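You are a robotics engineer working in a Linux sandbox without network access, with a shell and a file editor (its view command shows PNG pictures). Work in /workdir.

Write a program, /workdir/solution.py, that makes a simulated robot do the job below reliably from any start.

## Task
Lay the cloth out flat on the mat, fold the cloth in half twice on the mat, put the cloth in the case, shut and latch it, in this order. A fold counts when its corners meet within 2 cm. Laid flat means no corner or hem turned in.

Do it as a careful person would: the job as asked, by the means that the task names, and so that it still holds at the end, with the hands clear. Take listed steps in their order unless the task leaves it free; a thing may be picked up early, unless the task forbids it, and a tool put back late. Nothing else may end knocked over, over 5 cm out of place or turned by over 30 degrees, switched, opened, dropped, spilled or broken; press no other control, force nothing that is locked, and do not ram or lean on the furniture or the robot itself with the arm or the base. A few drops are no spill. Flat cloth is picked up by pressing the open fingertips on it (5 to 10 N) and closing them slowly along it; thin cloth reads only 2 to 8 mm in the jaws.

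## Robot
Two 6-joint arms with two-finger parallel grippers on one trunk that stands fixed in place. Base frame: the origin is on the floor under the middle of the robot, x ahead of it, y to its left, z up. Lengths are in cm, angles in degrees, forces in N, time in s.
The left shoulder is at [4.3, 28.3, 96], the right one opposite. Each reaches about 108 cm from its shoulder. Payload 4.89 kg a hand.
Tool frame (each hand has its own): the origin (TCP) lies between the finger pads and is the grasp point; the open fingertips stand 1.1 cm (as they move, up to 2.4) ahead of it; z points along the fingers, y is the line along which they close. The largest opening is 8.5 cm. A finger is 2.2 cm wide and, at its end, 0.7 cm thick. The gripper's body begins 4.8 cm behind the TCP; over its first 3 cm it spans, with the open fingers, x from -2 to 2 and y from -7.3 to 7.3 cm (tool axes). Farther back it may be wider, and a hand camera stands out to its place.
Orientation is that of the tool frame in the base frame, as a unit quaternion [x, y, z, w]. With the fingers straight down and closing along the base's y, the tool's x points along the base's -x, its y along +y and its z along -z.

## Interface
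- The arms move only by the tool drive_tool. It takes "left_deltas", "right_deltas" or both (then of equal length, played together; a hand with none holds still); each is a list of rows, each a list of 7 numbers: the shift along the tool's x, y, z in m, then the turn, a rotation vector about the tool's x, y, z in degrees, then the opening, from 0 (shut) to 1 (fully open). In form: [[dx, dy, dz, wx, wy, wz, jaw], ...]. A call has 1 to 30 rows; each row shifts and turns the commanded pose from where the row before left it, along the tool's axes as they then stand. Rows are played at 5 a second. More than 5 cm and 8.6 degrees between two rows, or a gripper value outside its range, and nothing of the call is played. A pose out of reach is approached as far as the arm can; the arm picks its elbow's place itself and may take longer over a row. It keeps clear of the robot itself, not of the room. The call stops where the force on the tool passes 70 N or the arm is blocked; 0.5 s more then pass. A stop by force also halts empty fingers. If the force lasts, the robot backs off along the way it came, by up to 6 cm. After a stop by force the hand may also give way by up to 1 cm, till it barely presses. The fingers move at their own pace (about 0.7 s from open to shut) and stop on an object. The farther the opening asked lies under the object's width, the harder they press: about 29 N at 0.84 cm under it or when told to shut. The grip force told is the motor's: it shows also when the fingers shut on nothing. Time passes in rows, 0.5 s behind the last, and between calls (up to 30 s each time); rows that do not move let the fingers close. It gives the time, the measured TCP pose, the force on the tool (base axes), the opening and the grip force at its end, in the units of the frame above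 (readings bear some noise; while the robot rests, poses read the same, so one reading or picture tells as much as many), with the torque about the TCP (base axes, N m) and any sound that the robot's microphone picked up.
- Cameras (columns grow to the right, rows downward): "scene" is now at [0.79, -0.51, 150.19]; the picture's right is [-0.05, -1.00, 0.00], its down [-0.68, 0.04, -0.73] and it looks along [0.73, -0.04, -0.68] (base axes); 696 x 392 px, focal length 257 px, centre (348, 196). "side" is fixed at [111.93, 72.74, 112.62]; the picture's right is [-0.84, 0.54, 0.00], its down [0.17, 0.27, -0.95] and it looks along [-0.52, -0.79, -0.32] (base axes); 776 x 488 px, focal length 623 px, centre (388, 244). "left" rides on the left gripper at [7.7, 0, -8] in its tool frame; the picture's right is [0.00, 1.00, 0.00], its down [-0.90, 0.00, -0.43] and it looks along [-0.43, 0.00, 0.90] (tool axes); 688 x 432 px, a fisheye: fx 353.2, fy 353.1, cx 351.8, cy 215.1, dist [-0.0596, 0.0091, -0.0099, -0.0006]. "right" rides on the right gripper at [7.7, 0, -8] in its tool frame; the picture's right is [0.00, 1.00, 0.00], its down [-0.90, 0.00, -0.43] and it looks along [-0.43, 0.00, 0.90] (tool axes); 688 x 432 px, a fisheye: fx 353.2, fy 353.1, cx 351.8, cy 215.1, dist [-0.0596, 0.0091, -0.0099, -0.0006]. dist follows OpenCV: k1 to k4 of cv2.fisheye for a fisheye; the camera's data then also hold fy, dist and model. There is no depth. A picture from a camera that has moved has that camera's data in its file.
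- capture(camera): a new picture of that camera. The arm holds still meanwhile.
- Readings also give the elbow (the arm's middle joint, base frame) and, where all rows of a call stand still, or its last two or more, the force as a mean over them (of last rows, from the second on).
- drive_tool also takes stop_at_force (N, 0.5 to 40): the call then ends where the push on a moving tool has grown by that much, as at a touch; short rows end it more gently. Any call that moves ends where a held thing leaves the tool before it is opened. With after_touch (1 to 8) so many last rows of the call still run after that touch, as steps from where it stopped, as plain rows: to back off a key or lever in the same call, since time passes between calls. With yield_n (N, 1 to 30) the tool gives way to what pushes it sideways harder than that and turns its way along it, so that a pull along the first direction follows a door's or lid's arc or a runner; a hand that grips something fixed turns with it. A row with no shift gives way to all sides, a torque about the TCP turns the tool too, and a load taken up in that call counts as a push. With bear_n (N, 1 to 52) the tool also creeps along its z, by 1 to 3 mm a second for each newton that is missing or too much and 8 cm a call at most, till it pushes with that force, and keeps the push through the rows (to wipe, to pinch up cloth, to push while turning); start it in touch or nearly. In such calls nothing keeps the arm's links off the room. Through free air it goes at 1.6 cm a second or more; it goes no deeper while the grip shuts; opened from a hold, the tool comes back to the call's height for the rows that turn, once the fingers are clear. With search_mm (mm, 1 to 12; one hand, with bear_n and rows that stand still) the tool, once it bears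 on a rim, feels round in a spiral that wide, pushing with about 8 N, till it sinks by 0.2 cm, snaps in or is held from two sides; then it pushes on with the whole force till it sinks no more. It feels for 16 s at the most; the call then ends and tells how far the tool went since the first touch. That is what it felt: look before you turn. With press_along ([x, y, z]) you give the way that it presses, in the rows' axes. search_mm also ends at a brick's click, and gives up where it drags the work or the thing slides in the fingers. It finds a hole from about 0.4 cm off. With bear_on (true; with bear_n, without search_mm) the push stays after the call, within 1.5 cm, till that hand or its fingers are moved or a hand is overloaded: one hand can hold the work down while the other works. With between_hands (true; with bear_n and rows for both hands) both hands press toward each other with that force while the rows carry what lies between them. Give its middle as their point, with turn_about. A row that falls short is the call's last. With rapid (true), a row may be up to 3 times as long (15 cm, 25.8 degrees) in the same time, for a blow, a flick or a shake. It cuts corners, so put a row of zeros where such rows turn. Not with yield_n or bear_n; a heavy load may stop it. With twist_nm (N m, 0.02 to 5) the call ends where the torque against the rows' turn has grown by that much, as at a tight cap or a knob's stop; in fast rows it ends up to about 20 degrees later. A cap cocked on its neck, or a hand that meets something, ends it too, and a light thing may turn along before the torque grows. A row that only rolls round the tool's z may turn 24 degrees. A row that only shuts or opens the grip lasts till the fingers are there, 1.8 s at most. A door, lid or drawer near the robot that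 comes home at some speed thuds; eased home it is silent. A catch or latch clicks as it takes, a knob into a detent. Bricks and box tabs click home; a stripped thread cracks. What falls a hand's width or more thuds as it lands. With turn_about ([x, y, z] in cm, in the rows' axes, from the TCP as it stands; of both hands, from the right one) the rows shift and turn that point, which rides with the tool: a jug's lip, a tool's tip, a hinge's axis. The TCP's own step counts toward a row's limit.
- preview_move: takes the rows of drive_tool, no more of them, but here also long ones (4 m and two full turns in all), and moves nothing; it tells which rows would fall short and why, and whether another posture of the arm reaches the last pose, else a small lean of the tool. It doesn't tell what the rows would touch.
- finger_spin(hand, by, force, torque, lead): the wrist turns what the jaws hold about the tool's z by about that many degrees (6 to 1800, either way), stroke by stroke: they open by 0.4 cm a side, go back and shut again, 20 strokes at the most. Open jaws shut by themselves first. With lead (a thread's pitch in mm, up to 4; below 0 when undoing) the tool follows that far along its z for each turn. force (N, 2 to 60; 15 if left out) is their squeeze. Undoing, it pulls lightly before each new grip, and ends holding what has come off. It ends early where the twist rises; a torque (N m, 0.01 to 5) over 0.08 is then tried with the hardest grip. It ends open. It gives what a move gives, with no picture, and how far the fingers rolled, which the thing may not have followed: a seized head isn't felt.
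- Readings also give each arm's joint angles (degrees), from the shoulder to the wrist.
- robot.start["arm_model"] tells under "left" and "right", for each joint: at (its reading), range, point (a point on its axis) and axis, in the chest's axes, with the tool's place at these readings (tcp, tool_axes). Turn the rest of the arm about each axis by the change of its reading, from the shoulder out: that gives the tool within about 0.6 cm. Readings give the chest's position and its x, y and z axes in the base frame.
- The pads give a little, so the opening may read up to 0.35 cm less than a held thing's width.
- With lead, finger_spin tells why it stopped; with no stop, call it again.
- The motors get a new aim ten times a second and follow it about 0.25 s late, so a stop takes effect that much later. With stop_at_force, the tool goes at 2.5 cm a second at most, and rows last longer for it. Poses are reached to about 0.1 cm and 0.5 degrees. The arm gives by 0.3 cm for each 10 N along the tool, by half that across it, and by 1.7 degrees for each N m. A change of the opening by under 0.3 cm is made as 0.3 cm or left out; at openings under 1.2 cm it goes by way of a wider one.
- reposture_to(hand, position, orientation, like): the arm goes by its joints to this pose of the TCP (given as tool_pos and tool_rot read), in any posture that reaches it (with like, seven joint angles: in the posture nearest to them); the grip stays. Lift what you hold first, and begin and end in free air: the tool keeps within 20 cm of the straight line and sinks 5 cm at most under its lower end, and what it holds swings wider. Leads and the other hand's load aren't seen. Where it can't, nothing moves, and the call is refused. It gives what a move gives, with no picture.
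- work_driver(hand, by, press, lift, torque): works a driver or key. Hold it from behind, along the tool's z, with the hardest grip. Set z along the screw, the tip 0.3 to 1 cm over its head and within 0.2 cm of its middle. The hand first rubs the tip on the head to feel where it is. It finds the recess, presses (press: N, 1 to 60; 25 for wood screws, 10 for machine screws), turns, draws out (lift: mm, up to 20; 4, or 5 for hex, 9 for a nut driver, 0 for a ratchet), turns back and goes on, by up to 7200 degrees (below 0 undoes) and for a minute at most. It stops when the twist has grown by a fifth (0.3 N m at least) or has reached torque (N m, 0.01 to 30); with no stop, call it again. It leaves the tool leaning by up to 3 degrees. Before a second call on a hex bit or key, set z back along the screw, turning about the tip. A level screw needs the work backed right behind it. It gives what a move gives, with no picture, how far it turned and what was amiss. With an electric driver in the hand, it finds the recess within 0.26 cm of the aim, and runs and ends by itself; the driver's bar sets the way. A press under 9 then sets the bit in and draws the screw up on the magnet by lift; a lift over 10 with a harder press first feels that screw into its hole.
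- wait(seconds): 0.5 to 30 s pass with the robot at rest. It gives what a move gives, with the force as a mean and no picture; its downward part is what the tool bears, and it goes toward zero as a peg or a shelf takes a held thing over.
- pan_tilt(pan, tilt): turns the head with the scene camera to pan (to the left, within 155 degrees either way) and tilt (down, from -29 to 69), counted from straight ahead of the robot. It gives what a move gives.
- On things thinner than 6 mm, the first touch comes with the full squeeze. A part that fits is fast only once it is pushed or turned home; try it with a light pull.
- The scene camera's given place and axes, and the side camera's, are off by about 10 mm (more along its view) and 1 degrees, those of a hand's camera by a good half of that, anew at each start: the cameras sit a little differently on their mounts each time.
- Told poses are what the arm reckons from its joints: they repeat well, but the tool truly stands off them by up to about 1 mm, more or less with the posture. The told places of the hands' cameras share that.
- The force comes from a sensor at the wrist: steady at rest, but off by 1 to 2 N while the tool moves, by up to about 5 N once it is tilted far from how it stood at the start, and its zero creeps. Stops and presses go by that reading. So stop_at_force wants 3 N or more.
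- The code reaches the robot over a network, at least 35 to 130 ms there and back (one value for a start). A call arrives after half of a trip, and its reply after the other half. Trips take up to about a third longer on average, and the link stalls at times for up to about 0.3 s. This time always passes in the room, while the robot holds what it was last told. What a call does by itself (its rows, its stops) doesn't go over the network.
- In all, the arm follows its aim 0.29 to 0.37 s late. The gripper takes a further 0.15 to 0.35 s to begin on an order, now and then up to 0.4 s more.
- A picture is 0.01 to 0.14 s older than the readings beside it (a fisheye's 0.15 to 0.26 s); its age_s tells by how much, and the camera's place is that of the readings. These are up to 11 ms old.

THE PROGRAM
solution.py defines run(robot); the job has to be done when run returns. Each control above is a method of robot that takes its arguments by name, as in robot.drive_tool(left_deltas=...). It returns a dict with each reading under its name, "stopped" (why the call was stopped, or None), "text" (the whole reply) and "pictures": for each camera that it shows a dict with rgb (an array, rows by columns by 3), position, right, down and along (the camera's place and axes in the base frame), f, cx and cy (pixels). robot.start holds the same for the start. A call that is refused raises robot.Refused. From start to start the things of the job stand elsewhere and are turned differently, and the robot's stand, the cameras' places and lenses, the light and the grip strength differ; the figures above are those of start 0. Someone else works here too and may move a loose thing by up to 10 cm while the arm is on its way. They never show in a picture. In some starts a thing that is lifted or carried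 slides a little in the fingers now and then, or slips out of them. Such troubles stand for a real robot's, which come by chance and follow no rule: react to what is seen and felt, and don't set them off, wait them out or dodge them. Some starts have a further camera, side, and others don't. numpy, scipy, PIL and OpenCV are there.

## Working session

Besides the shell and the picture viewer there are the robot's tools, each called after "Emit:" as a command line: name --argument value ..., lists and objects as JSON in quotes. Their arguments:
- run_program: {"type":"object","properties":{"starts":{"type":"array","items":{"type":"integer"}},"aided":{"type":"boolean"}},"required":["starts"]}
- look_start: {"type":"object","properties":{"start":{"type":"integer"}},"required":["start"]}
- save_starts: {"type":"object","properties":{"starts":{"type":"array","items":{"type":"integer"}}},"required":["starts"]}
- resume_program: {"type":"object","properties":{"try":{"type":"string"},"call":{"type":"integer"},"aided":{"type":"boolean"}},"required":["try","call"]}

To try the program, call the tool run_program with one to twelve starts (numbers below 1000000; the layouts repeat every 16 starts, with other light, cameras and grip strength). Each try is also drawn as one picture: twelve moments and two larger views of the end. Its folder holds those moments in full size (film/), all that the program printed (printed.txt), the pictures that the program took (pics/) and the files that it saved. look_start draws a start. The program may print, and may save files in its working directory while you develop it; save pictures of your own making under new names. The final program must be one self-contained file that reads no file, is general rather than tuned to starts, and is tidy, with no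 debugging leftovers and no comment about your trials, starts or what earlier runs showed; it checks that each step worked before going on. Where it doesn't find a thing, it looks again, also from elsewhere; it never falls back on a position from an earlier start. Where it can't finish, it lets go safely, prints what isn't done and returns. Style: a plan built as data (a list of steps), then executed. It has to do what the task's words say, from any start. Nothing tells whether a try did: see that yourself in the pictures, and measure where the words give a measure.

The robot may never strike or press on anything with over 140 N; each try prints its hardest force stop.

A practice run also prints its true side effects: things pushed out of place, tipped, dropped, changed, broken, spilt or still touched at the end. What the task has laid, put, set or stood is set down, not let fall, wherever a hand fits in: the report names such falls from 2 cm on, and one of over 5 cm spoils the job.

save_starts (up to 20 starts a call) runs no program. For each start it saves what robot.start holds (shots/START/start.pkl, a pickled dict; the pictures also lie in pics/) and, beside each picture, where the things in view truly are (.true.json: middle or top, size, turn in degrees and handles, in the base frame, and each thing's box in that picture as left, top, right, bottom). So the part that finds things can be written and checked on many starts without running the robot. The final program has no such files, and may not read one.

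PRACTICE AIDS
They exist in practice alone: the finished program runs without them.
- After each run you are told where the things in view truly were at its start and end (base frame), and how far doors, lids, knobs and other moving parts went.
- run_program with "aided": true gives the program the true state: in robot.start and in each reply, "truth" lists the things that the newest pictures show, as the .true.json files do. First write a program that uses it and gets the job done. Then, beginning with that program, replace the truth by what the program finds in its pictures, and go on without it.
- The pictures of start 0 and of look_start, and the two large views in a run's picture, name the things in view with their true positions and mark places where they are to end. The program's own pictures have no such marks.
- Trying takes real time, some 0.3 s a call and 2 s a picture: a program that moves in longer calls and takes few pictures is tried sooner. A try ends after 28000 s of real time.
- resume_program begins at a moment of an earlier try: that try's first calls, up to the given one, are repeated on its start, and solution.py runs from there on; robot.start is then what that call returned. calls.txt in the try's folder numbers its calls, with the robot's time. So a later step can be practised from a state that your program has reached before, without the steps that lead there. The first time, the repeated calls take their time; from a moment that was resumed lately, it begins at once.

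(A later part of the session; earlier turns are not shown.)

View /tmp/m.png

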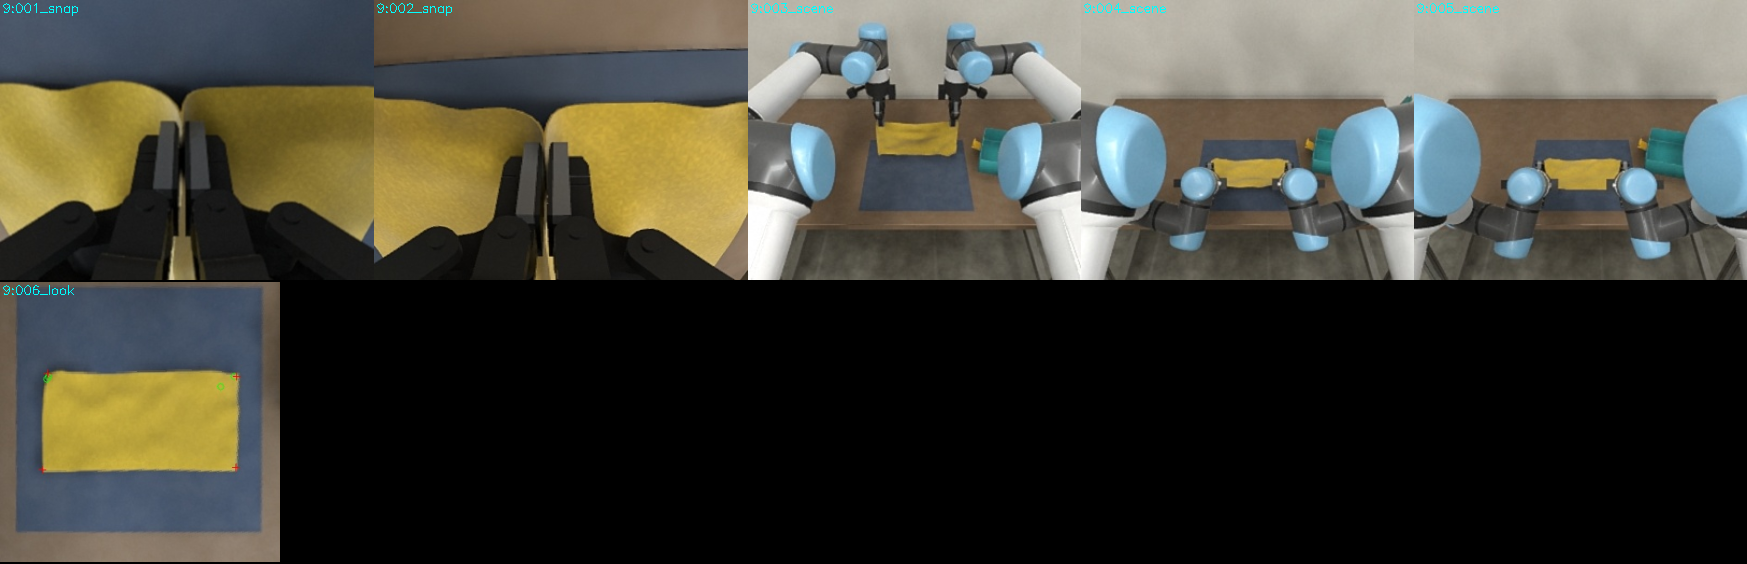

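```bash
cd /workdir/dev; ls; cat build.py; cat p1_geometry.py p2_motion.py
```

```text
base.py
build.py
dbg.py
e1.py
e10.py
e11.py
e12.py
e13.py
e14.py
e15.py
e16.py
e17.py
e18.py
e19.py
e2.py
e20.py
e3.py
e4.py
e5.py
e6.py
e7.py
e8.py
e9.py
mont.py
p1_geometry.py
p2_motion.py
p3_vision.py
p4_survey.py
p5_cloth.py
rows.py
x_common.py
import sys,glob,os
os.chdir('/workdir/dev')
final=sys.argv[1]=='final'
parts=sorted(glob.glob('p[0-9]_*.py'))
src=[open(p).read() for p in parts]
if final:
    out=''.join(l for l in ''.join(src).splitlines(True) if '#DBG' not in l).rstrip()+'\n'
    assert 'DBG' not in out
else:
    out=src[0]+open('dbg.py').read()+''.join(src[1:])+'\n'+(open(sys.argv[1]).read() if sys.argv[1]!='lib' else '')
compile(out,'s','exec')
open('/workdir/dev/lib.py' if sys.argv[1]=='lib' else '/workdir/solution.py','w').write(out)
"""Spread a cloth on the mat, fold it twice, put it in the case, shut and latch the case.

Lengths are in cm and angles in degrees, in the robot's base frame.  A hand's pose is the
vector (x, y, z, yaw, lean_x, lean_y): the place of the shut fingertips, the heading of the
hand camera (the fingers close across it), and how far the fingers lean from straight down.
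"""
from dataclasses import dataclass, replace

import cv2
import numpy as np
from scipy.optimize import least_squares
from scipy.spatial.transform import Rotation

HANDS = ("left", "right")
SIDE = {"left": 1, "right": -1}
OTHER = {"left": "right", "right": "left"}
FULL_OPENING = 8.5
TIP = 2.5                      # shut fingertips ahead of the TCP
ROW_TIME = 0.2
TABLE_GUESS = 74.0             # only for the first look; the height is then felt


class Trouble(Exception):
    """A step did not come out as it should."""


# ---------------------------------------------------------------- geometry

def unit(vector):
    vector = np.asarray(vector, float)
    return vector / max(np.linalg.norm(vector), 1e-9)


def heading(angle):
    return np.array([np.cos(np.radians(angle)), np.sin(np.radians(angle))])


def bearing(vector):
    return float(np.degrees(np.arctan2(vector[1], vector[0])))


def wrap(angle, period=360.0):
    return (angle + period / 2) % period - period / 2


def across(vector):
    """The vector turned a quarter turn to the left."""
    return np.array([-vector[1], vector[0]])


def distance(a, b):
    return float(np.linalg.norm(np.asarray(a) - np.asarray(b)))


def pose(xy, z, yaw=0.0, lean=(0.0, 0.0)):
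    return np.array([xy[0], xy[1], z, yaw, lean[0], lean[1]], float)


def shifted(hand_pose, x=0.0, y=0.0, z=0.0):
    return hand_pose + np.array([x, y, z, 0, 0, 0])


def at_height(hand_pose, z):
    return shifted(hand_pose, z=z - hand_pose[2])


def lean_matrix(lean):
    return Rotation.from_rotvec([lean[1], -lean[0], 0], degrees=True).as_matrix()


def tool_frame(hand_pose):
    """TCP and tool axes of a pose."""
    c, s = heading(hand_pose[3])
    axes = lean_matrix(hand_pose[4:]) @ np.array([[-c, -s, 0], [-s, c, 0], [0, 0, -1]])
    return hand_pose[:3] - TIP * axes[:, 2], axes


def pose_of(tcp, axes):
    along = axes[:, 2]
    lean = unit(along[:2]) * np.degrees(np.arccos(np.clip(-along[2], -1, 1)))
    upright = lean_matrix(lean).T @ axes
    tip = tcp + TIP * along
    return pose(tip, tip[2], bearing(-upright[:, 0]), lean)


def segment_distances(points, a, b):
    share = np.clip((points - a) @ (b - a) / max((b - a) @ (b - a), 1e-9), 0, 1)
    return np.linalg.norm(points - a - share[:, None] * (b - a), axis=1)


def outside_hull(points, corners):
    """How far each point lies outside the corners' convex hull (negative inside)."""
    hull = corners[cv2.convexHull(corners.astype(np.float32), returnPoints=False)[:, 0]]
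    edges = np.roll(hull, -1, axis=0) - hull
    normals = np.column_stack([edges[:, 1], -edges[:, 0]])
    normals /= np.maximum(np.linalg.norm(normals, axis=1, keepdims=True), 1e-9)
    return (points @ normals.T - (hull * normals).sum(axis=1)).max(axis=1)


class Arm:
    """Reach and bulk of one arm, worked out from the robot's own model."""

    def __init__(self, hand, start):
        model = start["arm_model"][hand]
        point, axis = np.array(model["point"]), np.array(model["axis"])
        self.side = SIDE[hand]
        self.base = point[0] + start["chest position"]
        self.upper = np.linalg.norm(np.cross(point[3] - point[1], axis[1]))
        self.fore = np.linalg.norm(np.cross(point[4] - point[3], axis[1]))
        self.offset = abs((point[5] - point[0]) @ axis[1])
        self.wrist = abs((point[6] - point[5]) @ axis[5])
        self.tool = abs((model["tcp"] - point[5]) @ axis[6])

    def joints(self, hand_pose):
        """The arm's heading, and the crossing points of its last three axes."""
        tcp, axes = tool_frame(hand_pose)
        last = tcp - self.tool * axes[:, 2]
        out = (last - self.base)[:2]
        turn = bearing(out) + self.side * np.degrees(np.arcsin(self.offset / np.linalg.norm(out)))
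        lateral = np.append(across(heading(turn)), 0)
        middle = last - self.wrist * unit(np.cross(axes[:, 2], lateral))
        return turn, middle + self.side * self.offset * lateral, middle, last

    def slack(self, hand_pose):
        """How much farther the arm could stretch."""
        return self.upper + self.fore - distance(self.joints(hand_pose)[1], self.base)

    def can_roll(self, hand_pose):
        return abs(hand_pose[3] - self.joints(hand_pose)[0]) < 160 and abs(hand_pose[3]) < 176

    def within_reach(self, hand_pose, way=None):
        """The pose, leant just enough to be reached: outward, or along the given way."""
        outward = unit(hand_pose[:2] - self.base[:2])
        way = outward if way is None else way * np.sign(way @ outward or 1)
        leant = hand_pose.copy()
        for _ in range(55):
            if self.slack(leant) > 2.0:
                break
            leant[4:] += way
        return leant

    def clearance(self, hand_pose, points):
        """Least gap between the points and the arm, from the elbow to the gripper's body."""
        turn, first, middle, last = self.joints(hand_pose)
        tcp, axes = tool_frame(hand_pose)
        span = min(distance(first, self.base), self.upper + self.fore - 0.01)
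        line = unit(first - self.base)
        part = (span ** 2 + self.upper ** 2 - self.fore ** 2) / (2 * span)
        upward = unit(np.array([0, 0, 1]) - line[2] * line)
        elbow = self.base + part * line + np.sqrt(self.upper ** 2 - part ** 2) * upward
        capsules = [
            (elbow, first, 4.5),
            (first + 2.5 * unit(first - middle), middle, 4.3),
            (middle + 2.5 * unit(middle - last), last, 4.3),
            (last - 2.5 * axes[:, 2], tcp - 12 * axes[:, 2], 4.3),
            (tcp + axes @ (0, -4, -7.5), tcp + axes @ (0, 4, -7.5), 2.8),
            (tcp + axes @ (4, 0, -12), tcp + axes @ (8.5, 0, -9.5), 2.8),
        ]
        return min(segment_distances(points, a, b).min() - radius for a, b, radius in capsules)


# ---------------------------------------------------------------- motion

class Hands:
    """Both hands: their latest readings and their moves."""

    def __init__(self, robot):
        self.robot = robot
        self.reading = robot.start
        self.arm = {hand: Arm(hand, robot.start) for hand in HANDS}
        self.opening = {hand: min(self.width(hand), FULL_OPENING) for hand in HANDS}
        self.empty = dict.fromkeys(HANDS, 0.0)     # what the jaws read when shut on nothing

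    def frame(self, hand):
        return (np.array(self.reading[hand + "_tool_pos"], float),
                Rotation.from_quat(self.reading[hand + "_tool_rot"]).as_matrix())

    def pose(self, hand):
        return pose_of(*self.frame(hand))

    def width(self, hand):
        return self.reading[hand + "_width"]

    def force(self, hand):
        return np.array(self.reading.get(hand + "_mean force", self.reading[hand + "_ft_force"]))

    def holds(self, hand):
        return self.opening[hand] == 0 and self.width(hand) > self.empty[hand] + 0.055

    def wait(self, seconds=0.5):
        self.reading = self.robot.wait(seconds=seconds)

    def play(self, tracks, openings=None, **options):
        """Drive the hands through equally long lists of poses; tell why that stopped, if it did."""
        rows = {}
        for hand, track in tracks.items():
            widths = np.broadcast_to((openings or self.opening).get(hand, self.opening[hand]), len(track))
            tcp, axes = self.frame(hand)
            rows[hand] = []
            for step, width in zip(track, widths):
                new_tcp, new_axes = tool_frame(step)
                turn = Rotation.from_matrix(axes.T @ new_axes).as_rotvec(degrees=True)
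                row = [*(axes.T @ (new_tcp - tcp) / 100), *turn, width / FULL_OPENING]
                rows[hand].append([float(value) for value in row])
                tcp, axes = new_tcp, new_axes
            self.opening[hand] = float(widths[-1])
        for first in range(0, len(track), 30):
            deltas = {hand + "_deltas": part[first:first + 30] for hand, part in rows.items()}
            self.reading = self.robot.drive_tool(**deltas, **options)
            DBG.drive(self, options)  #DBG
            if self.reading["stopped"]:
                return self.reading["stopped"]
        return None

    def trace(self, routes, speed=18.0, openings=None, **options):
        """Move smoothly from where the hands are through their routes (as many poses each)."""
        knots = {hand: np.array([self.pose(hand), *route]) for hand, route in routes.items()}
        legs = 1e-3
        for route in knots.values():
            steps = np.diff(route, axis=0)
            turn = np.abs(steps[:, 3]) + np.linalg.norm(steps[:, 4:], axis=1)
            legs = np.maximum(legs, np.maximum(np.linalg.norm(steps[:, :3], axis=1) / speed, turn / 36))
        times = np.concatenate([[0], np.cumsum(legs)])
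        count = int(np.ceil(times[-1] / ROW_TIME))
        pace = np.array([0.35, 0.7] + [1] * (count - 2) + [0.7, 0.35] if count > 2 else [1] * count)
        moments = np.cumsum(pace) / pace.sum() * times[-1]
        tracks = {hand: np.column_stack([np.interp(moments, times, column) for column in route.T])
                  for hand, route in knots.items()}
        return self.play(tracks, openings, **options)

    def go(self, routes, speed=18.0, openings=None):
        """Move through free air, leaning where the reach needs it, and make sure of arriving."""
        routes = {hand: [self.arm[hand].within_reach(step) for step in np.atleast_2d(route)]
                  for hand, route in routes.items()}
        stopped = self.trace(routes, speed, openings)
        for hand, route in routes.items():
            if stopped or distance(self.pose(hand)[:3], route[-1][:3]) > 1.5:
                raise Trouble(f"the {hand} hand did not get through ({stopped or 'fell short'})")

    def set_opening(self, openings):
        self.play({hand: [self.pose(hand)] for hand in openings}, openings)

    def touch(self, hand, target, force=4.0):
        """Creep toward the target until something is felt; tell whether it was."""
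        return self.trace({hand: [target]}, speed=2.5, stop_at_force=force) is not None
```

```bash
cd /workdir/dev; cat p3_vision.py
```

```text
# ---------------------------------------------------------------- pictures

UNSEEN, OTHER_THING, TABLE, MAT, YELLOW, TEAL = range(6)


def chroma(rgb):
    """Red and blue against green as log ratios, and the brightness."""
    light = cv2.GaussianBlur(np.asarray(rgb, np.float32), (0, 0), 0.8) + 6
    ratios = np.log(light[..., ::2] / light[..., 1:2])
    return ratios, light.max(axis=2)


def colour_cast(view):
    """How a camera tints the brown table top."""
    ratios, brightness = chroma(view.picture["rgb"])
    top = Grid((92, 0), (56, 100), 1.0)
    samples = view.from_above(top, TABLE_GUESS, ratios)[view.from_above(top, TABLE_GUESS, brightness) > 35]
    samples = samples[(samples[:, 1] > -0.6) & (samples[:, 0] - samples[:, 1] > 0.1) & (samples[:, 0] > -0.1)]
    if len(samples) < 300:
        return None
    centre = np.median(samples, axis=0)
    for _ in range(3):
        gaps = np.linalg.norm(samples - centre, axis=1)
        centre = np.median(samples[gaps <= np.median(gaps)], axis=0)
    return centre - (0.19, -0.23)


def classify(rgb, cast):
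    ratios, brightness = chroma(rgb)
    red, blue = np.moveaxis(ratios - cast, 2, 0)
    kinds = np.full(red.shape, OTHER_THING, np.uint8)
    lit = brightness > 28
    kinds[lit & (red - blue > 0.25) & (red > 0.08)] = TABLE
    kinds[lit & (blue - red > 0.12) & (blue > 0.06)] = MAT
    kinds[lit & (red < -0.42) & (blue < 0.14)] = TEAL
    kinds[lit & (blue < -0.45) & (red > -0.15) & (red < 0.1 - 0.45 * blue)] = YELLOW
    return kinds


def grown(mask, cells):
    disc = cv2.getStructuringElement(cv2.MORPH_ELLIPSE, (2 * cells + 1,) * 2)
    return cv2.dilate(mask.astype(np.uint8), disc) > 0


def largest_patch(mask):
    count, labels, stats, _ = cv2.connectedComponentsWithStats(mask.astype(np.uint8))
    if count < 2:
        return np.zeros(mask.shape, bool)
    return labels == 1 + np.argmax(stats[1:, cv2.CC_STAT_AREA])


def outline(mask):
    """The outer boundary of the largest patch, as (row, column) pairs."""
    contours, _ = cv2.findContours(mask.astype(np.uint8), cv2.RETR_EXTERNAL, cv2.CHAIN_APPROX_NONE)
    if not contours:
        return np.zeros((0, 2), int)
    return max(contours, key=cv2.contourArea)[:, 0, ::-1]


class Grid:
    """A window of square cells on the table; rows run along x and columns along y."""

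    def __init__(self, centre, size, cell):
        self.cell = cell
        self.origin = np.asarray(centre[:2]) - np.asarray(size) / 2
        shape = np.round(np.broadcast_to(size, 2) / cell).astype(int)
        self.points = self.place(np.moveaxis(np.indices(shape), 0, 2))

    def place(self, cells):
        return self.origin + np.asarray(cells) * self.cell


class View:
    """A picture, with the kind of thing in each pixel and the camera's corrected place."""

    def __init__(self, camera, picture, tool_axes=None):
        self.camera, self.picture, self.tool_axes = camera, picture, tool_axes
        self.kinds = None
        self.focal = np.array([picture["f"], picture.get("fy", picture["f"])])
        self.middle = np.array([picture["cx"], picture["cy"]])
        self.fisheye = np.array(picture["dist"]) if picture.get("model") == "fisheye" else None
        self.mount(np.zeros(6))

    def mount(self, error):
        """Correct for a hand camera's shift and turn on its mount."""
        self.position = np.array(self.picture["position"], float)
        self.axes = np.column_stack([self.picture[name] for name in ("right", "down", "along")])
        if self.tool_axes is not None:
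            self.position += self.tool_axes @ error[:3]
            self.axes = self.axes @ Rotation.from_rotvec(error[3:], degrees=True).as_matrix()

    def pixels(self, points):
        local = (points - self.position) @ self.axes
        radius = np.maximum(np.linalg.norm(local[..., :2], axis=-1), 1e-9)
        angle = np.minimum(np.arctan2(radius, local[..., 2]), 1.25)
        if self.fisheye is None:
            reach = np.tan(angle)
        else:
            reach = angle * np.polyval([*self.fisheye[::-1], 1], angle ** 2)
        return self.middle + self.focal * local[..., :2] * (reach / radius)[..., None]

    def rays(self, pixels):
        flat = (np.asarray(pixels, float) - self.middle) / self.focal
        if self.fisheye is not None:
            flat = cv2.fisheye.undistortPoints(flat[None], np.eye(3), self.fisheye)[0]
        return np.column_stack([flat, np.ones(len(flat))]) @ self.axes.T

    def shadow(self, rays, z):
        """Where rays from the camera meet the level z."""
        return self.position[:2] + rays[:, :2] * ((z - self.position[2]) / rays[:, 2])[:, None]

    def from_above(self, grid, z, layer=None):
        """What the camera sees in each cell of a grid at level z."""
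        points = np.dstack([grid.points, np.full(grid.points.shape[:2], z)])
        where = self.pixels(points).astype(np.float32)
        return cv2.remap(self.kinds if layer is None else layer, where, None, cv2.INTER_NEAREST)


class Eyes:
    """The cameras, with what has been learnt of their tint and their mounts."""

    def __init__(self, robot, hands):
        self.robot, self.hands = robot, hands
        self.cast = {}
        self.error = {camera: np.zeros(6) for camera in (*HANDS, "scene")}

    def look(self, *cameras):
        self.hands.wait()
        views = []
        for camera in cameras:
            picture = self.robot.capture(camera=camera)["pictures"][camera]
            view = View(camera, picture, self.hands.frame(camera)[1] if camera in HANDS else None)
            view.mount(self.error[camera])
            if self.cast.get(camera) is None:
                self.cast[camera] = colour_cast(view)
            view.kinds = classify(picture["rgb"], 0 if self.cast[camera] is None else self.cast[camera])
            DBG.view(view)  #DBG
            views.append(view)
        return views


# ---------------------------------------------------------------- the mat

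@dataclass
class Mat:
    centre: np.ndarray
    yaw: float
    size: np.ndarray
    z: float

    def local(self, points):
        ahead = heading(self.yaw)
        return (points - self.centre) @ np.column_stack([ahead, across(ahead)])

    def place(self, x, y):
        ahead = heading(self.yaw)
        return self.centre + x * ahead + y * across(ahead)

    def overhang(self, points):
        return (np.abs(self.local(points)) - self.size / 2).max(axis=-1)


def spot_mat(view):
    """The mat's rough place in the head camera's picture, or None."""
    grid = Grid((88, 0), (70, 160), 0.5)
    blue = view.from_above(grid, TABLE_GUESS) == MAT
    blue = largest_patch(cv2.morphologyEx(blue.astype(np.uint8), cv2.MORPH_OPEN, np.ones((5, 5))))
    if blue.sum() * grid.cell ** 2 < 350:
        return None
    centre, size, yaw = cv2.minAreaRect(grid.points[blue].astype(np.float32))
    return Mat(np.array(centre), wrap(yaw, 90), np.full(2, max(size)), TABLE_GUESS)


def mat_edge_pixels(view, mat):
    """Pixels on the boundary between the mat and the bare table."""
    ratios, _ = chroma(view.picture["rgb"])
    blueness = ratios[..., 1] - ratios[..., 0]
    is_mat, is_table = view.kinds == MAT, view.kinds == TABLE
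    if not is_mat.any() or not is_table.any():
        return np.zeros((0, 2))
    level = (np.median(blueness[is_mat]) + np.median(blueness[is_table])) / 2
    bluer = blueness > level
    solid = [~grown(~mask, 2) for mask in (is_mat, is_table, view.kinds == OTHER_THING)]
    edge = bluer & grown(~bluer, 1) & grown(solid[0], 5) & grown(solid[1], 6)
    edge &= ~grown(solid[2] | (view.kinds >= YELLOW), 6)
    pixels = np.argwhere(edge)[::3, ::-1].astype(float)
    if len(pixels):
        pixels = pixels[np.abs(mat.overhang(view.shadow(view.rays(pixels), mat.z))) < 6]
    return pixels


def calibrate(views, mat):
    """Fit the mat and both hand cameras' mount errors to the mat's edges in many views."""
    edges = [(view, mat_edge_pixels(view, mat)) for view in views]
    edges = [(view, pixels) for view, pixels in edges if len(pixels) > 30]
    if any(sum(view.camera == hand for view, _ in edges) < 3 for hand in HANDS):
        raise Trouble("the mat's edges do not show in enough pictures")

    def unpack(values):
        return Mat(values[:2], values[2], values[3:5], mat.z), dict(zip(HANDS, values[5:].reshape(2, 6)))

    def misfit(values):
        fitted, errors = unpack(values)
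        gaps = [0.3 * values[5:]]
        for view, pixels in edges:
            view.mount(errors[view.camera])
            gaps.append(fitted.overhang(view.shadow(view.rays(pixels), mat.z)))
        return np.concatenate(gaps)

    values = np.concatenate([mat.centre, [mat.yaw], mat.size, np.zeros(12)])
    for scale in (1.0, 0.15):
        fit = least_squares(misfit, values, loss="cauchy", f_scale=scale, max_nfev=25)
        values = fit.x
    DBG.log("calib", np.round(values, 2), "med", np.round(np.median(np.abs(fit.fun)), 3), [len(p) for _, p in edges])  #DBG
    if np.median(np.abs(fit.fun)) > 0.2:
        raise Trouble("the pictures of the mat do not agree")
    return unpack(values)


# ---------------------------------------------------------------- the case

CASE_HALF = 9.3                # half the outer width of the square box
CASE_HEIGHT = 5.8
HINGE_BACK = 9.5               # hinge axis behind the box's middle
LID_LENGTH = 18.9
LID_OPEN = 112.0
LATCH_FRONT = 9.9              # latch pivot ahead of the box's middle
LATCH_HEIGHT = 3.8
LATCH_LENGTH = 2.5
LATCH_OPEN = 75.0


@dataclass
class Case:
    centre: np.ndarray
    yaw: float                 # the way that its latch faces
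    z: float
    lid: float = LID_OPEN

    def place(self, front, left=0.0, up=0.0):
        ahead = heading(self.yaw)
        return np.append(self.centre + front * ahead + left * across(ahead), self.z + up)

    def on_lid(self, out, left=0.0, above=0.0, angle=None):
        """A point so far out from the hinge and so far off the lid's outer face."""
        c, s = heading(self.lid if angle is None else angle)
        return self.place(out * c - above * s - HINGE_BACK, left, CASE_HEIGHT + out * s + above * c)

    def box_corners(self):
        return np.array([self.place(a * CASE_HALF, b * CASE_HALF, up)
                         for a in (-1, 1) for b in (-1, 1) for up in (0, CASE_HEIGHT)])

    def lid_corners(self):
        return np.array([self.on_lid(out, side * CASE_HALF, above)
                         for out in (0, LID_LENGTH) for side in (-1, 1) for above in (0, 0.25)])

    def surface(self):
        """Points all over the lid and the rim, to keep the arms clear of."""
        steps = np.linspace(-CASE_HALF, CASE_HALF, 9)
        lid = [self.on_lid(out, left) for out in np.linspace(0, LID_LENGTH + 1, 9) for left in steps]
        rim = [self.place(*pair, CASE_HEIGHT) for step in steps for end in (-CASE_HALF, CASE_HALF)
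               for pair in ((step, end), (end, step))]
        return np.array(lid + rim)


def case_outline(view):
    """Rays to the case's outline, but for the stretches where something hides it."""
    teal = largest_patch(cv2.morphologyEx((view.kinds == TEAL).astype(np.uint8), cv2.MORPH_CLOSE, np.ones((7, 7))))
    cells = outline(teal)[::3]
    dark = np.asarray(view.picture["rgb"]).max(axis=2) < 62
    hidden = (view.kinds == YELLOW) | ~grown(~(dark & (view.kinds == OTHER_THING)), 2)
    hidden[[0, -1]] = hidden[:, [0, -1]] = True
    cells = cells[~grown(hidden, 7)[tuple(cells.T)]]
    rays = view.rays(cells[:, ::-1]) if len(cells) > 20 else np.zeros((0, 3))
    return rays[rays[:, 2] < -0.3 * np.linalg.norm(rays, axis=1)]


def fit_case(views, guesses, free_lid=False):
    """The case whose outline suits the views best, and the share of outline that it explains."""
    outlines = [(view, case_outline(view)) for view in views]
    outlines = [(view, rays) for view, rays in outlines if len(rays) > 20]
    if not outlines:
        return guesses[0], 0.0

    def unpack(values, guess):
        return replace(guess, centre=values[:2], yaw=values[2], lid=values[3] if free_lid else guess.lid)

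    def misfit(values, guess):
        case = unpack(values, guess)
        parts = case.box_corners(), case.lid_corners()
        gaps = []
        for view, rays in outlines:
            points = view.shadow(rays, case.z)
            gap = np.min([outside_hull(points, view.shadow(part - view.position, case.z)) for part in parts], axis=0)
            gaps.append(gap * rays[:, 2] / np.linalg.norm(rays, axis=1))
        return np.concatenate(gaps)

    def refine(guess, scale):
        values = [*guess.centre, guess.yaw] + [guess.lid] * free_lid
        fit = least_squares(misfit, values, args=(guess,), loss="cauchy", f_scale=scale, max_nfev=15,
                            x_scale=[1, 1, 4, 4][:len(values)])
        return unpack(fit.x, guess), float(np.mean(np.abs(fit.fun) < 0.5))

    return max((refine(refine(guess, 2.0)[0], 0.3) for guess in guesses), key=lambda result: result[1])


def spot_case(view, z):
    """The rough middle of the case in the head camera's picture, or None."""
    grid = Grid((88, 0), (70, 180), 0.5)
    teal = largest_patch(view.from_above(grid, z + CASE_HEIGHT / 2) == TEAL)
    if teal.sum() * grid.cell ** 2 < 80:
        return None
    points = grid.points[teal]
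    span = np.linalg.norm(points - view.position[:2], axis=1)
    return points[span < span.min() + 22].mean(axis=0)
```

```bash
cd /workdir/dev; cat p4_survey.py p5_cloth.py
```

```text
# ---------------------------------------------------------------- the job

class Job:
    """The robot and what it knows of the table."""

    def __init__(self, robot):
        self.robot = robot
        self.hands = Hands(robot)
        self.eyes = Eyes(robot, self.hands)
        self.mat = None
        self.case = None
        self.home = None       # where the case belongs
        self.side = 25.0       # the cloth's side, measured once it lies flat

    @property
    def safe_z(self):
        """A height at which the fingertips pass over the open lid."""
        return (self.mat.z if self.mat else TABLE_GUESS) + 29

    def rise(self, *hands, z=None):
        z = z or self.safe_z
        low = {hand: at_height(self.hands.pose(hand), z) for hand in hands if self.hands.pose(hand)[2] < z - 0.5}
        if low:
            self.hands.go(low)

    def travel(self, goals, openings=None):
        """Bring hands to their goals by way of the safe height."""
        routes = {hand: [at_height(step, max(step[2], self.safe_z)) for step in (self.hands.pose(hand), goal)] + [goal]
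                  for hand, goal in goals.items()}
        self.hands.go(routes, openings=openings)

    def rest_pose(self, hand):
        return pose((52, 36 * SIDE[hand]), self.safe_z + 6)

    def rest(self, *hands):
        self.travel({hand: self.rest_pose(hand) for hand in hands})

    def view_pose(self, point, height, yaw=0.0, lean=0.0):
        """A pose from which a point on the table shows in the part of the picture free of fingers."""
        back = (height + 10) * np.tan(np.radians(13 + lean)) - 7.7
        return pose(point - back * heading(yaw), self.mat.z + height, yaw, lean * heading(yaw))


def head_views(job):
    """Pictures of the head camera, each in another direction."""
    for pan, tilt in ((0, 42), (-20, 45), (20, 45), (0, 55)):
        job.robot.pan_tilt(pan=pan, tilt=tilt)
        yield job.eyes.look("scene")[0]


def survey_mat(job):
    """Find the mat, feel its height and calibrate the hand cameras on it."""
    hands = job.hands
    job.rest(*HANDS)
    hands.set_opening(dict.fromkeys(HANDS, 0))
    hands.wait(1)
    hands.empty = {hand: hands.width(hand) for hand in HANDS}
    hands.set_opening(dict.fromkeys(HANDS, FULL_OPENING))
    job.mat = next(filter(None, map(spot_mat, head_views(job))), None)
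    if job.mat is None:
        raise Trouble("the mat is nowhere to be seen")
    views = []
    for hand in HANDS:
        for height, yaw, lean in ((40, 0, 0), (33, -75, 12), (30, 45, -5), (29, -25, 25)):
            job.travel({hand: job.view_pose(job.mat.centre, height, yaw * SIDE[hand], lean)})
            views += job.eyes.look(hand)
        job.rest(hand)

    grid = Grid(job.mat.centre, 24, 0.5)
    bare = views[0].from_above(grid, job.mat.z) == MAT
    room = np.minimum(cv2.distanceTransform(bare.astype(np.uint8), cv2.DIST_L2, 3) * grid.cell, 6)
    room -= 0.1 * np.linalg.norm(grid.points - job.mat.place(-10, 8), axis=2)
    spot = grid.place(np.unravel_index(np.argmax(room), room.shape))
    job.travel({"left": pose(spot, job.mat.z + 3)}, {"left": 1.5})
    if not hands.touch("left", shifted(hands.pose("left"), z=-7)):
        raise Trouble("the mat was not felt")
    job.mat.z = hands.pose("left")[2]
    job.travel({"left": job.rest_pose("left")}, {"left": FULL_OPENING})
    job.mat, errors = calibrate(views, job.mat)
    job.eyes.error.update(errors)


def find_case(job, free_lid=False):
    """Look at the case from two sides with the right hand's camera; search anew if it has gone."""
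    def look_near(point):
        views = []
        for sideways, yaw in ((9, -25), (-7, 20)):
            job.travel({"right": job.view_pose(point + (0, sideways), 44, yaw, 4)}, {"right": FULL_OPENING})
            views += job.eyes.look("right")
        return views

    def places():
        if job.case:
            yield job.case.centre
        job.rest(*HANDS)
        for view in head_views(job):
            yield spot_case(view, job.mat.z)

    for point in places():
        if point is None:
            continue
        views = look_near(point)
        case, share = fit_case(views, [job.case], free_lid) if job.case else (None, 0)
        if share < 0.7:
            lids = (LID_OPEN, 50, 0) if free_lid else (LID_OPEN,)
            guesses = [Case(point, yaw, job.mat.z - 0.1, lid) for yaw in range(0, 360, 45) for lid in lids]
            case, share = fit_case(views, guesses, free_lid)
        DBG.log("case", case, round(share, 2), "TRUE", DBG.truth.get("case"), DBG.truth.get("case lid", {}).get("now"))  #DBG
        if share > 0.6:
            job.case = case
            return views
    raise Trouble("the case is nowhere to be seen")


# ---------------------------------------------------------------- the cloth as it is seen

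class Shape:
    """The cloth's silhouette on the table, as all given views agree on it."""

    def __init__(self, job, views, grid):
        self.grid, self.views = grid, views
        kinds = np.array([view.from_above(grid, job.mat.z + 0.1) for view in views])
        for view, layer in zip(views, kinds):
            if job.case:
                latch = view.shadow(job.case.place(LATCH_FRONT + 1, 0, LATCH_HEIGHT + 0.6)[None] - view.position, job.mat.z)
                near = np.linalg.norm(grid.points - latch, axis=2) < 4.5
                layer[near & (layer == YELLOW)] = UNSEEN
        self.bare = ((kinds == TABLE) | (kinds == MAT)).any(axis=0)
        yellow = (kinds == YELLOW).any(axis=0) & ~self.bare
        self.mask = largest_patch(~grown(~grown(yellow, 1), 1))
        self.contour = grid.place(outline(self.mask))
        self.points = grid.points[self.mask]
        self.area = len(self.points) * grid.cell ** 2

    def inward(self, point, radius=4.0):
        """From a point of the outline into the cloth."""
        return unit(self.points[np.linalg.norm(self.points - point, axis=1) < radius].mean(axis=0) - point)

    def angles(self, radius):
        """The angle that the cloth fills round each point of the outline."""
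        cells = int(round(radius / self.grid.cell))
        disc = cv2.getStructuringElement(cv2.MORPH_ELLIPSE, (2 * cells + 1,) * 2).astype(np.float32)
        filled = cv2.filter2D((~self.bare | self.mask).astype(np.float32), -1, disc / disc.sum())
        return 360 * filled[tuple(outline(self.mask).T)]

    def tips(self):
        """The outline's jutting points, the best first."""
        score = self.angles(1.5) + self.angles(4.5)
        tips = []
        for index in np.argsort(score):
            if score[index] < 290 and all(distance(self.contour[index], tip) > 4 for tip in tips):
                tips.append(self.contour[index])
        return tips

    def corner_near(self, point, within):
        """The jutting point that is nearest to a given one, or None."""
        tips = [tip for tip in self.tips() if distance(tip, point) < within]
        return min(tips, key=lambda tip: distance(tip, point), default=None)

    def box(self):
        """The corners of the smallest rectangle round the cloth."""
        return cv2.boxPoints(cv2.minAreaRect(self.contour.astype(np.float32))).astype(float)

    def quad(self):
        """The four points of the outline that reach farthest into the corners of its box."""
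        middle = self.box().mean(axis=0)
        return np.array([self.contour[np.argmax(self.contour @ (corner - middle))] for corner in self.box()])

    def squareness(self, corner):
        """How many degrees the outline round a corner is off a right angle."""
        index = np.argmin(np.linalg.norm(self.contour - corner, axis=1))
        return max(abs(self.angles(radius)[index] - 97) for radius in (2.0, 4.5))


def look_at_cloth(job, point, hands=HANDS):
    """The cloth's shape, seen from two sides by the hands that are free."""
    views = []
    spots = {hand: [point + (-2, 13 * SIDE[hand])] for hand in hands}
    if len(hands) == 1:
        spots[hands[0]].insert(0, point + (2, -2 * SIDE[hands[0]]))
    for turn in range(3 - len(hands)):
        job.travel({hand: job.view_pose(spots[hand][turn], 38) for hand in hands}, dict.fromkeys(hands, FULL_OPENING))
        views += job.eyes.look(*hands)
    shape = Shape(job, views, Grid(job.mat.place(4, 10), (60, 104), 0.2))
    if shape.area < 50:
        raise Trouble("the cloth is not where it was")
    DBG.cloth("look"); DBG.log("area", round(shape.area))  #DBG
    DBG.top("look", Grid(shape.points.mean(axis=0), 40, 0.12), job.mat.z, views, shape.tips(), [])  #DBG
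    return shape


def spot_cloth(job):
    """Find the cloth with the head camera, then look at it closely."""
    job.rest(*HANDS)
    for view in head_views(job):
        rough = Shape(job, [view], Grid(job.mat.place(8, 0), (76, 130), 0.5))
        if rough.area > 50:
            return look_at_cloth(job, rough.points.mean(axis=0))
    raise Trouble("the cloth is nowhere to be seen")


def flatness_faults(shape):
    """What keeps the silhouette from being a whole, flat square."""
    quad = shape.quad()
    sides = np.linalg.norm(quad - np.roll(quad, 1, axis=0), axis=1)
    diagonals = np.linalg.norm(quad[:2] - quad[2:], axis=1)
    checks = {
        "small": shape.area > 450,
        "uneven": np.ptp([*sides, *(diagonals / 2 ** 0.5)]) < 0.9,
        "hem": np.abs(outside_hull(shape.contour, quad)).max() < 0.75,
        "corner": max(shape.squareness(corner) for corner in quad) < 20,
    }
    DBG.log("flat?", sides, diagonals / 2 ** .5, np.abs(outside_hull(shape.contour, quad)).max().round(2), [round(shape.squareness(c)) for c in quad], [k for k, v in checks.items() if not v])  #DBG
    return [name for name, passed in checks.items() if not passed]


# ---------------------------------------------------------------- handling the cloth

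PINCH_WIDTH = 3.2
HEM_INSET = 2.0                # a pinch's middle from the hem that is lifted
END_INSET = 1.9                # and from that hem's end


def grip_pose(job, hand, point, yaw):
    """The pose for a pinch: the fingers close across the yaw and stand level on the table."""
    arm = job.hands.arm[hand]
    options = []
    for turn in (0, 10, -10, 20, -20, 35, -35, 50, -50):
        for half in (0, 180, -180):
            option = arm.within_reach(pose(point, job.mat.z, wrap(yaw) + turn + half), heading(yaw + turn))
            if arm.slack(option) > 1.5 and arm.can_roll(option):
                options.append((abs(turn) + np.linalg.norm(option[4:]) + abs(half) / 9, tuple(option)))
    if not options:
        raise Trouble(f"the cloth is out of the {hand} hand's reach")
    return np.array(min(options)[1])


def pinch(job, hand, target, width=PINCH_WIDTH):
    """Press the open fingertips on the cloth and close them along it; tell whether they hold it."""
    hands = job.hands
    hands.go({hand: [shifted(target, z=5), shifted(target, z=1.3)]}, openings={hand: width})
    if not hands.touch(hand, shifted(target, z=-1.0), 3.5):
        raise Trouble("nothing was felt under the fingers")
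    down = hands.pose(hand)
    hands.play({hand: [down] * 3}, {hand: [width / 2, 0, 0]}, bear_n=7)
    hands.trace({hand: [shifted(down, z=1.5)]}, 6)
    DBG.log("pinch", hand, np.round(target, 1), hands.width(hand), hands.holds(hand))  #DBG
    return hands.holds(hand)


def pinch_corner(job, hand, corner, plan_grip):
    """Look closely at a corner and pinch it where plan_grip says; after a miss, farther in."""
    for deeper in (0, 0.5, 1.0):
        point, yaw = plan_grip(corner, None, deeper)
        above = shifted(grip_pose(job, hand, point, yaw), z=11)
        if deeper:
            job.hands.go({hand: above}, openings={hand: 6})
        else:
            job.travel({hand: above}, {hand: 6})
        close = Shape(job, job.eyes.look(hand), Grid(corner, 20, 0.1))
        corner = close.corner_near(corner, 3.0) if close.area > 10 else None
        if corner is None:
            DBG.top("lost", close.grid, job.mat.z, close.views, [], [])  #DBG
            raise Trouble("the cloth's corner is no longer there")
        point, yaw = plan_grip(corner, close, deeper)
        DBG.top("close", close.grid, job.mat.z, close.views, [corner, point], [])  #DBG
        if pinch(job, hand, grip_pose(job, hand, point, yaw)):
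            return
        job.hands.set_opening({hand: PINCH_WIDTH})
    raise Trouble("the fingers did not get hold of the cloth")


def pinch_tip(job, hand, shape, tip):
    """Pinch a jutting tip, the fingers closing across it; give the way from it into the cloth."""
    inward = shape.inward(tip)
    pinch_corner(job, hand, tip, lambda corner, close, deeper: (
        corner + (2.5 + deeper) * (close.inward(corner) if close else inward), bearing(inward)))
    return inward


def pinch_hem_end(job, hand, shape, corner, far_end):
    """Pinch the hem from corner to far_end at its corner, the fingers closing across the hem."""
    along = unit(far_end - corner)
    inward = across(along) * np.sign(across(along) @ shape.inward(corner))
    pinch_corner(job, hand, corner, lambda seen, close, deeper: (
        seen + (END_INSET + deeper) * along + (HEM_INSET + deeper) * inward, bearing(along)))


def carry(job, routes, speed=15.0):
    """Move the cloth, and make sure that it is still held."""
    job.hands.go(routes, speed)
    if not all(map(job.hands.holds, routes)):
        raise Trouble("the cloth slipped out of the fingers")


def let_go(job, *hands):
    job.hands.set_opening(dict.fromkeys(hands, PINCH_WIDTH))
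    job.hands.go({hand: shifted(job.hands.pose(hand), z=8) for hand in hands}, 10)


def undo_pinch(job, hand):
    """Open the fingers while they press on the table, which draws the pinched ridge flat."""
    hands = job.hands
    hands.touch(hand, at_height(hands.pose(hand), job.mat.z - 1), 3.0)
    down = hands.pose(hand)
    hands.play({hand: [down] * 2}, {hand: [PINCH_WIDTH / 2, PINCH_WIDTH + 0.3]}, bear_n=4)
    hands.go({hand: shifted(down, z=6)}, 10)


def trail_out(job, yaw):
    """Hang the cloth from the left hand and trail it over the table, toward the left."""
    hands, mat = job.hands, job.mat
    start, end = mat.place(-6, -10), mat.place(-6, 33)
    carry(job, {"left": [at_height(hands.pose("left"), mat.z + 30), pose(start, mat.z + 37, yaw)]}, 18)
    hands.wait(1)
    carry(job, {"left": [pose(start + (0, 4), mat.z + 32, yaw), pose(end - (0, 8), mat.z + 4, yaw),
                         pose(end, mat.z + 1.5, yaw)]}, 12)


def lay_down(job, end_x, end_y):
    """Lift the cloth by both hands and trail it onto the table, the hands coming toward the robot."""
    hands, mat = job.hands, job.mat
    now = {hand: hands.pose(hand) for hand in HANDS}
    line = (now["left"] - now["right"])[:2]
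    middle, span = (now["left"] + now["right"])[:2] / 2, min(np.linalg.norm(line), 30)
    swing = wrap(mat.yaw + 90 - bearing(line))
    yaws = {hand: now[hand][3] + swing for hand in HANDS}
    yaws = {hand: np.copysign(90, wrap(yaw)) for hand, yaw in yaws.items()}

    def both(centre, height, share=1.0):
        half = heading(bearing(line) + share * swing) * span / 2
        return {hand: pose(centre + SIDE[hand] * half, mat.z + height, now[hand][3] + share * (yaws[hand] - now[hand][3]))
                for hand in HANDS}

    def follow(steps, speed):
        carry(job, {hand: [step[hand] for step in steps] for hand in HANDS}, speed)

    start = mat.place(end_x + job.side + 4, end_y)
    follow([both(middle + share * (start - middle), job.side + 3, share) for share in np.linspace(0, 1, 6)], 15)
    hands.wait(1)
    DBG.cloth("hang")  #DBG
    follow([both(mat.place(end_x + ahead, end_y), height) for ahead, height in
            ((job.side + 1, job.side - 3), (7, 4), (0, 1.2))], 10)


def open_up(job, shape):
    """From a heap to a hold on two neighbouring corners.

    Trailed by one corner, the cloth lies as a kite.  Stretched between that corner and the
    kite's shoulder and trailed again, it shows a neighbour of the held corner as its far tip.
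    """
    hands, mat = job.hands, job.mat
    tip = shape.tips()[0]
    for _ in range(5):
        inward = pinch_tip(job, "left", shape, tip)
        trail_out(job, -90 if heading(hands.pose("left")[3]) @ inward > 0 else 90)
        held = hands.pose("left")[:2]
        shape = look_at_cloth(job, held - (0, 22), ["right"])
        reach = np.linalg.norm(shape.contour - held, axis=1)
        tip = shape.contour[np.argmax(reach)]
        DBG.log("LENGTH", reach.max())  #DBG
        if reach.max() > 1.06 * job.side:
            break
        let_go(job, "left")
        job.rest("right")
    else:
        raise Trouble("no corner of the cloth came free")

    axis = across(unit(tip - held))
    shoulders = [other for other in shape.tips() if distance(other, held) > 0.72 * job.side]
    shoulder = max(shoulders, key=lambda other: abs((other - held) @ axis), default=tip)
    pinch_hem_end(job, "right", shape, shoulder, held)
    lay_down(job, -18, 8)
    let_go(job, "right")
    held = hands.pose("left")[:2]
    shape = look_at_cloth(job, held + (10, -13), ["right"])
    if shape.area > 0.78 * job.side ** 2:
        undo_pinch(job, "left")
        return
    corners = [other for other in shape.tips() if abs(distance(other, held) - job.side + 2) < 4]
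    if not corners:
        raise Trouble("no second corner of the cloth came free")
    pinch_hem_end(job, "right", shape, max(corners, key=lambda other: other[0]), held)
    lay_on_mat(job)


def lay_on_mat(job):
    lay_down(job, -job.mat.size[0] / 2 + 1.5 + HEM_INSET, 0)
    for hand in HANDS:
        undo_pinch(job, hand)


def soundest_hem(job, shape):
    """The left and right ends of the hem that is straightest and has the cleanest corners."""
    quad = shape.quad()
    options = []
    for ends in zip(quad, np.roll(quad, 1, axis=0)):
        left, right = sorted(ends, key=lambda end: -end[1])
        fault = max(map(shape.squareness, ends)) + 6 * abs(distance(left, right) - job.side)
        fault += 30 * abs(unit(left - right)[0])
        options.append((fault, tuple(left), tuple(right)))
    DBG.log("hems", [round(o[0]) for o in options])  #DBG
    fault, left, right = min(options)
    return (np.array(left), np.array(right)) if fault < 60 else None


def pinch_hem(job, shape, left, right):
    pinch_hem_end(job, "left", shape, left, right)
    pinch_hem_end(job, "right", shape, right, left)


def release_safely(job):
    """Lower whatever cloth is still held, let go and bring the hands clear."""
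    hands = job.hands
    held = [hand for hand in HANDS if hands.holds(hand)]
    if held:
        hands.trace({hand: [at_height(hands.pose(hand), job.mat.z + 3)] for hand in held}, 10)
    hands.set_opening({hand: max(hands.opening[hand], PINCH_WIDTH) for hand in HANDS})
    job.rise(*HANDS)


def spread_cloth(job):
    """Lay the cloth out flat on the mat."""
    point = None
    for _ in range(10):
        try:
            shape = spot_cloth(job) if point is None else look_at_cloth(job, point)
            if not flatness_faults(shape) and job.mat.overhang(shape.contour).max() < 0:
                job.side = float(np.sqrt(shape.area))
                return shape
            hem = soundest_hem(job, shape) if shape.area > 0.7 * job.side ** 2 else None
            if hem:
                pinch_hem(job, shape, *hem)
                lay_on_mat(job)
            else:
                job.rest("right")
                open_up(job, shape)
            point = job.mat.place(-4, 0)
        except Trouble as trouble:
            print(f"Spreading: {trouble}; starting afresh.")
            DBG.log("TROUBLE", trouble)  #DBG
            release_safely(job)
            point = None
    raise Trouble("the cloth would not lie flat")
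```

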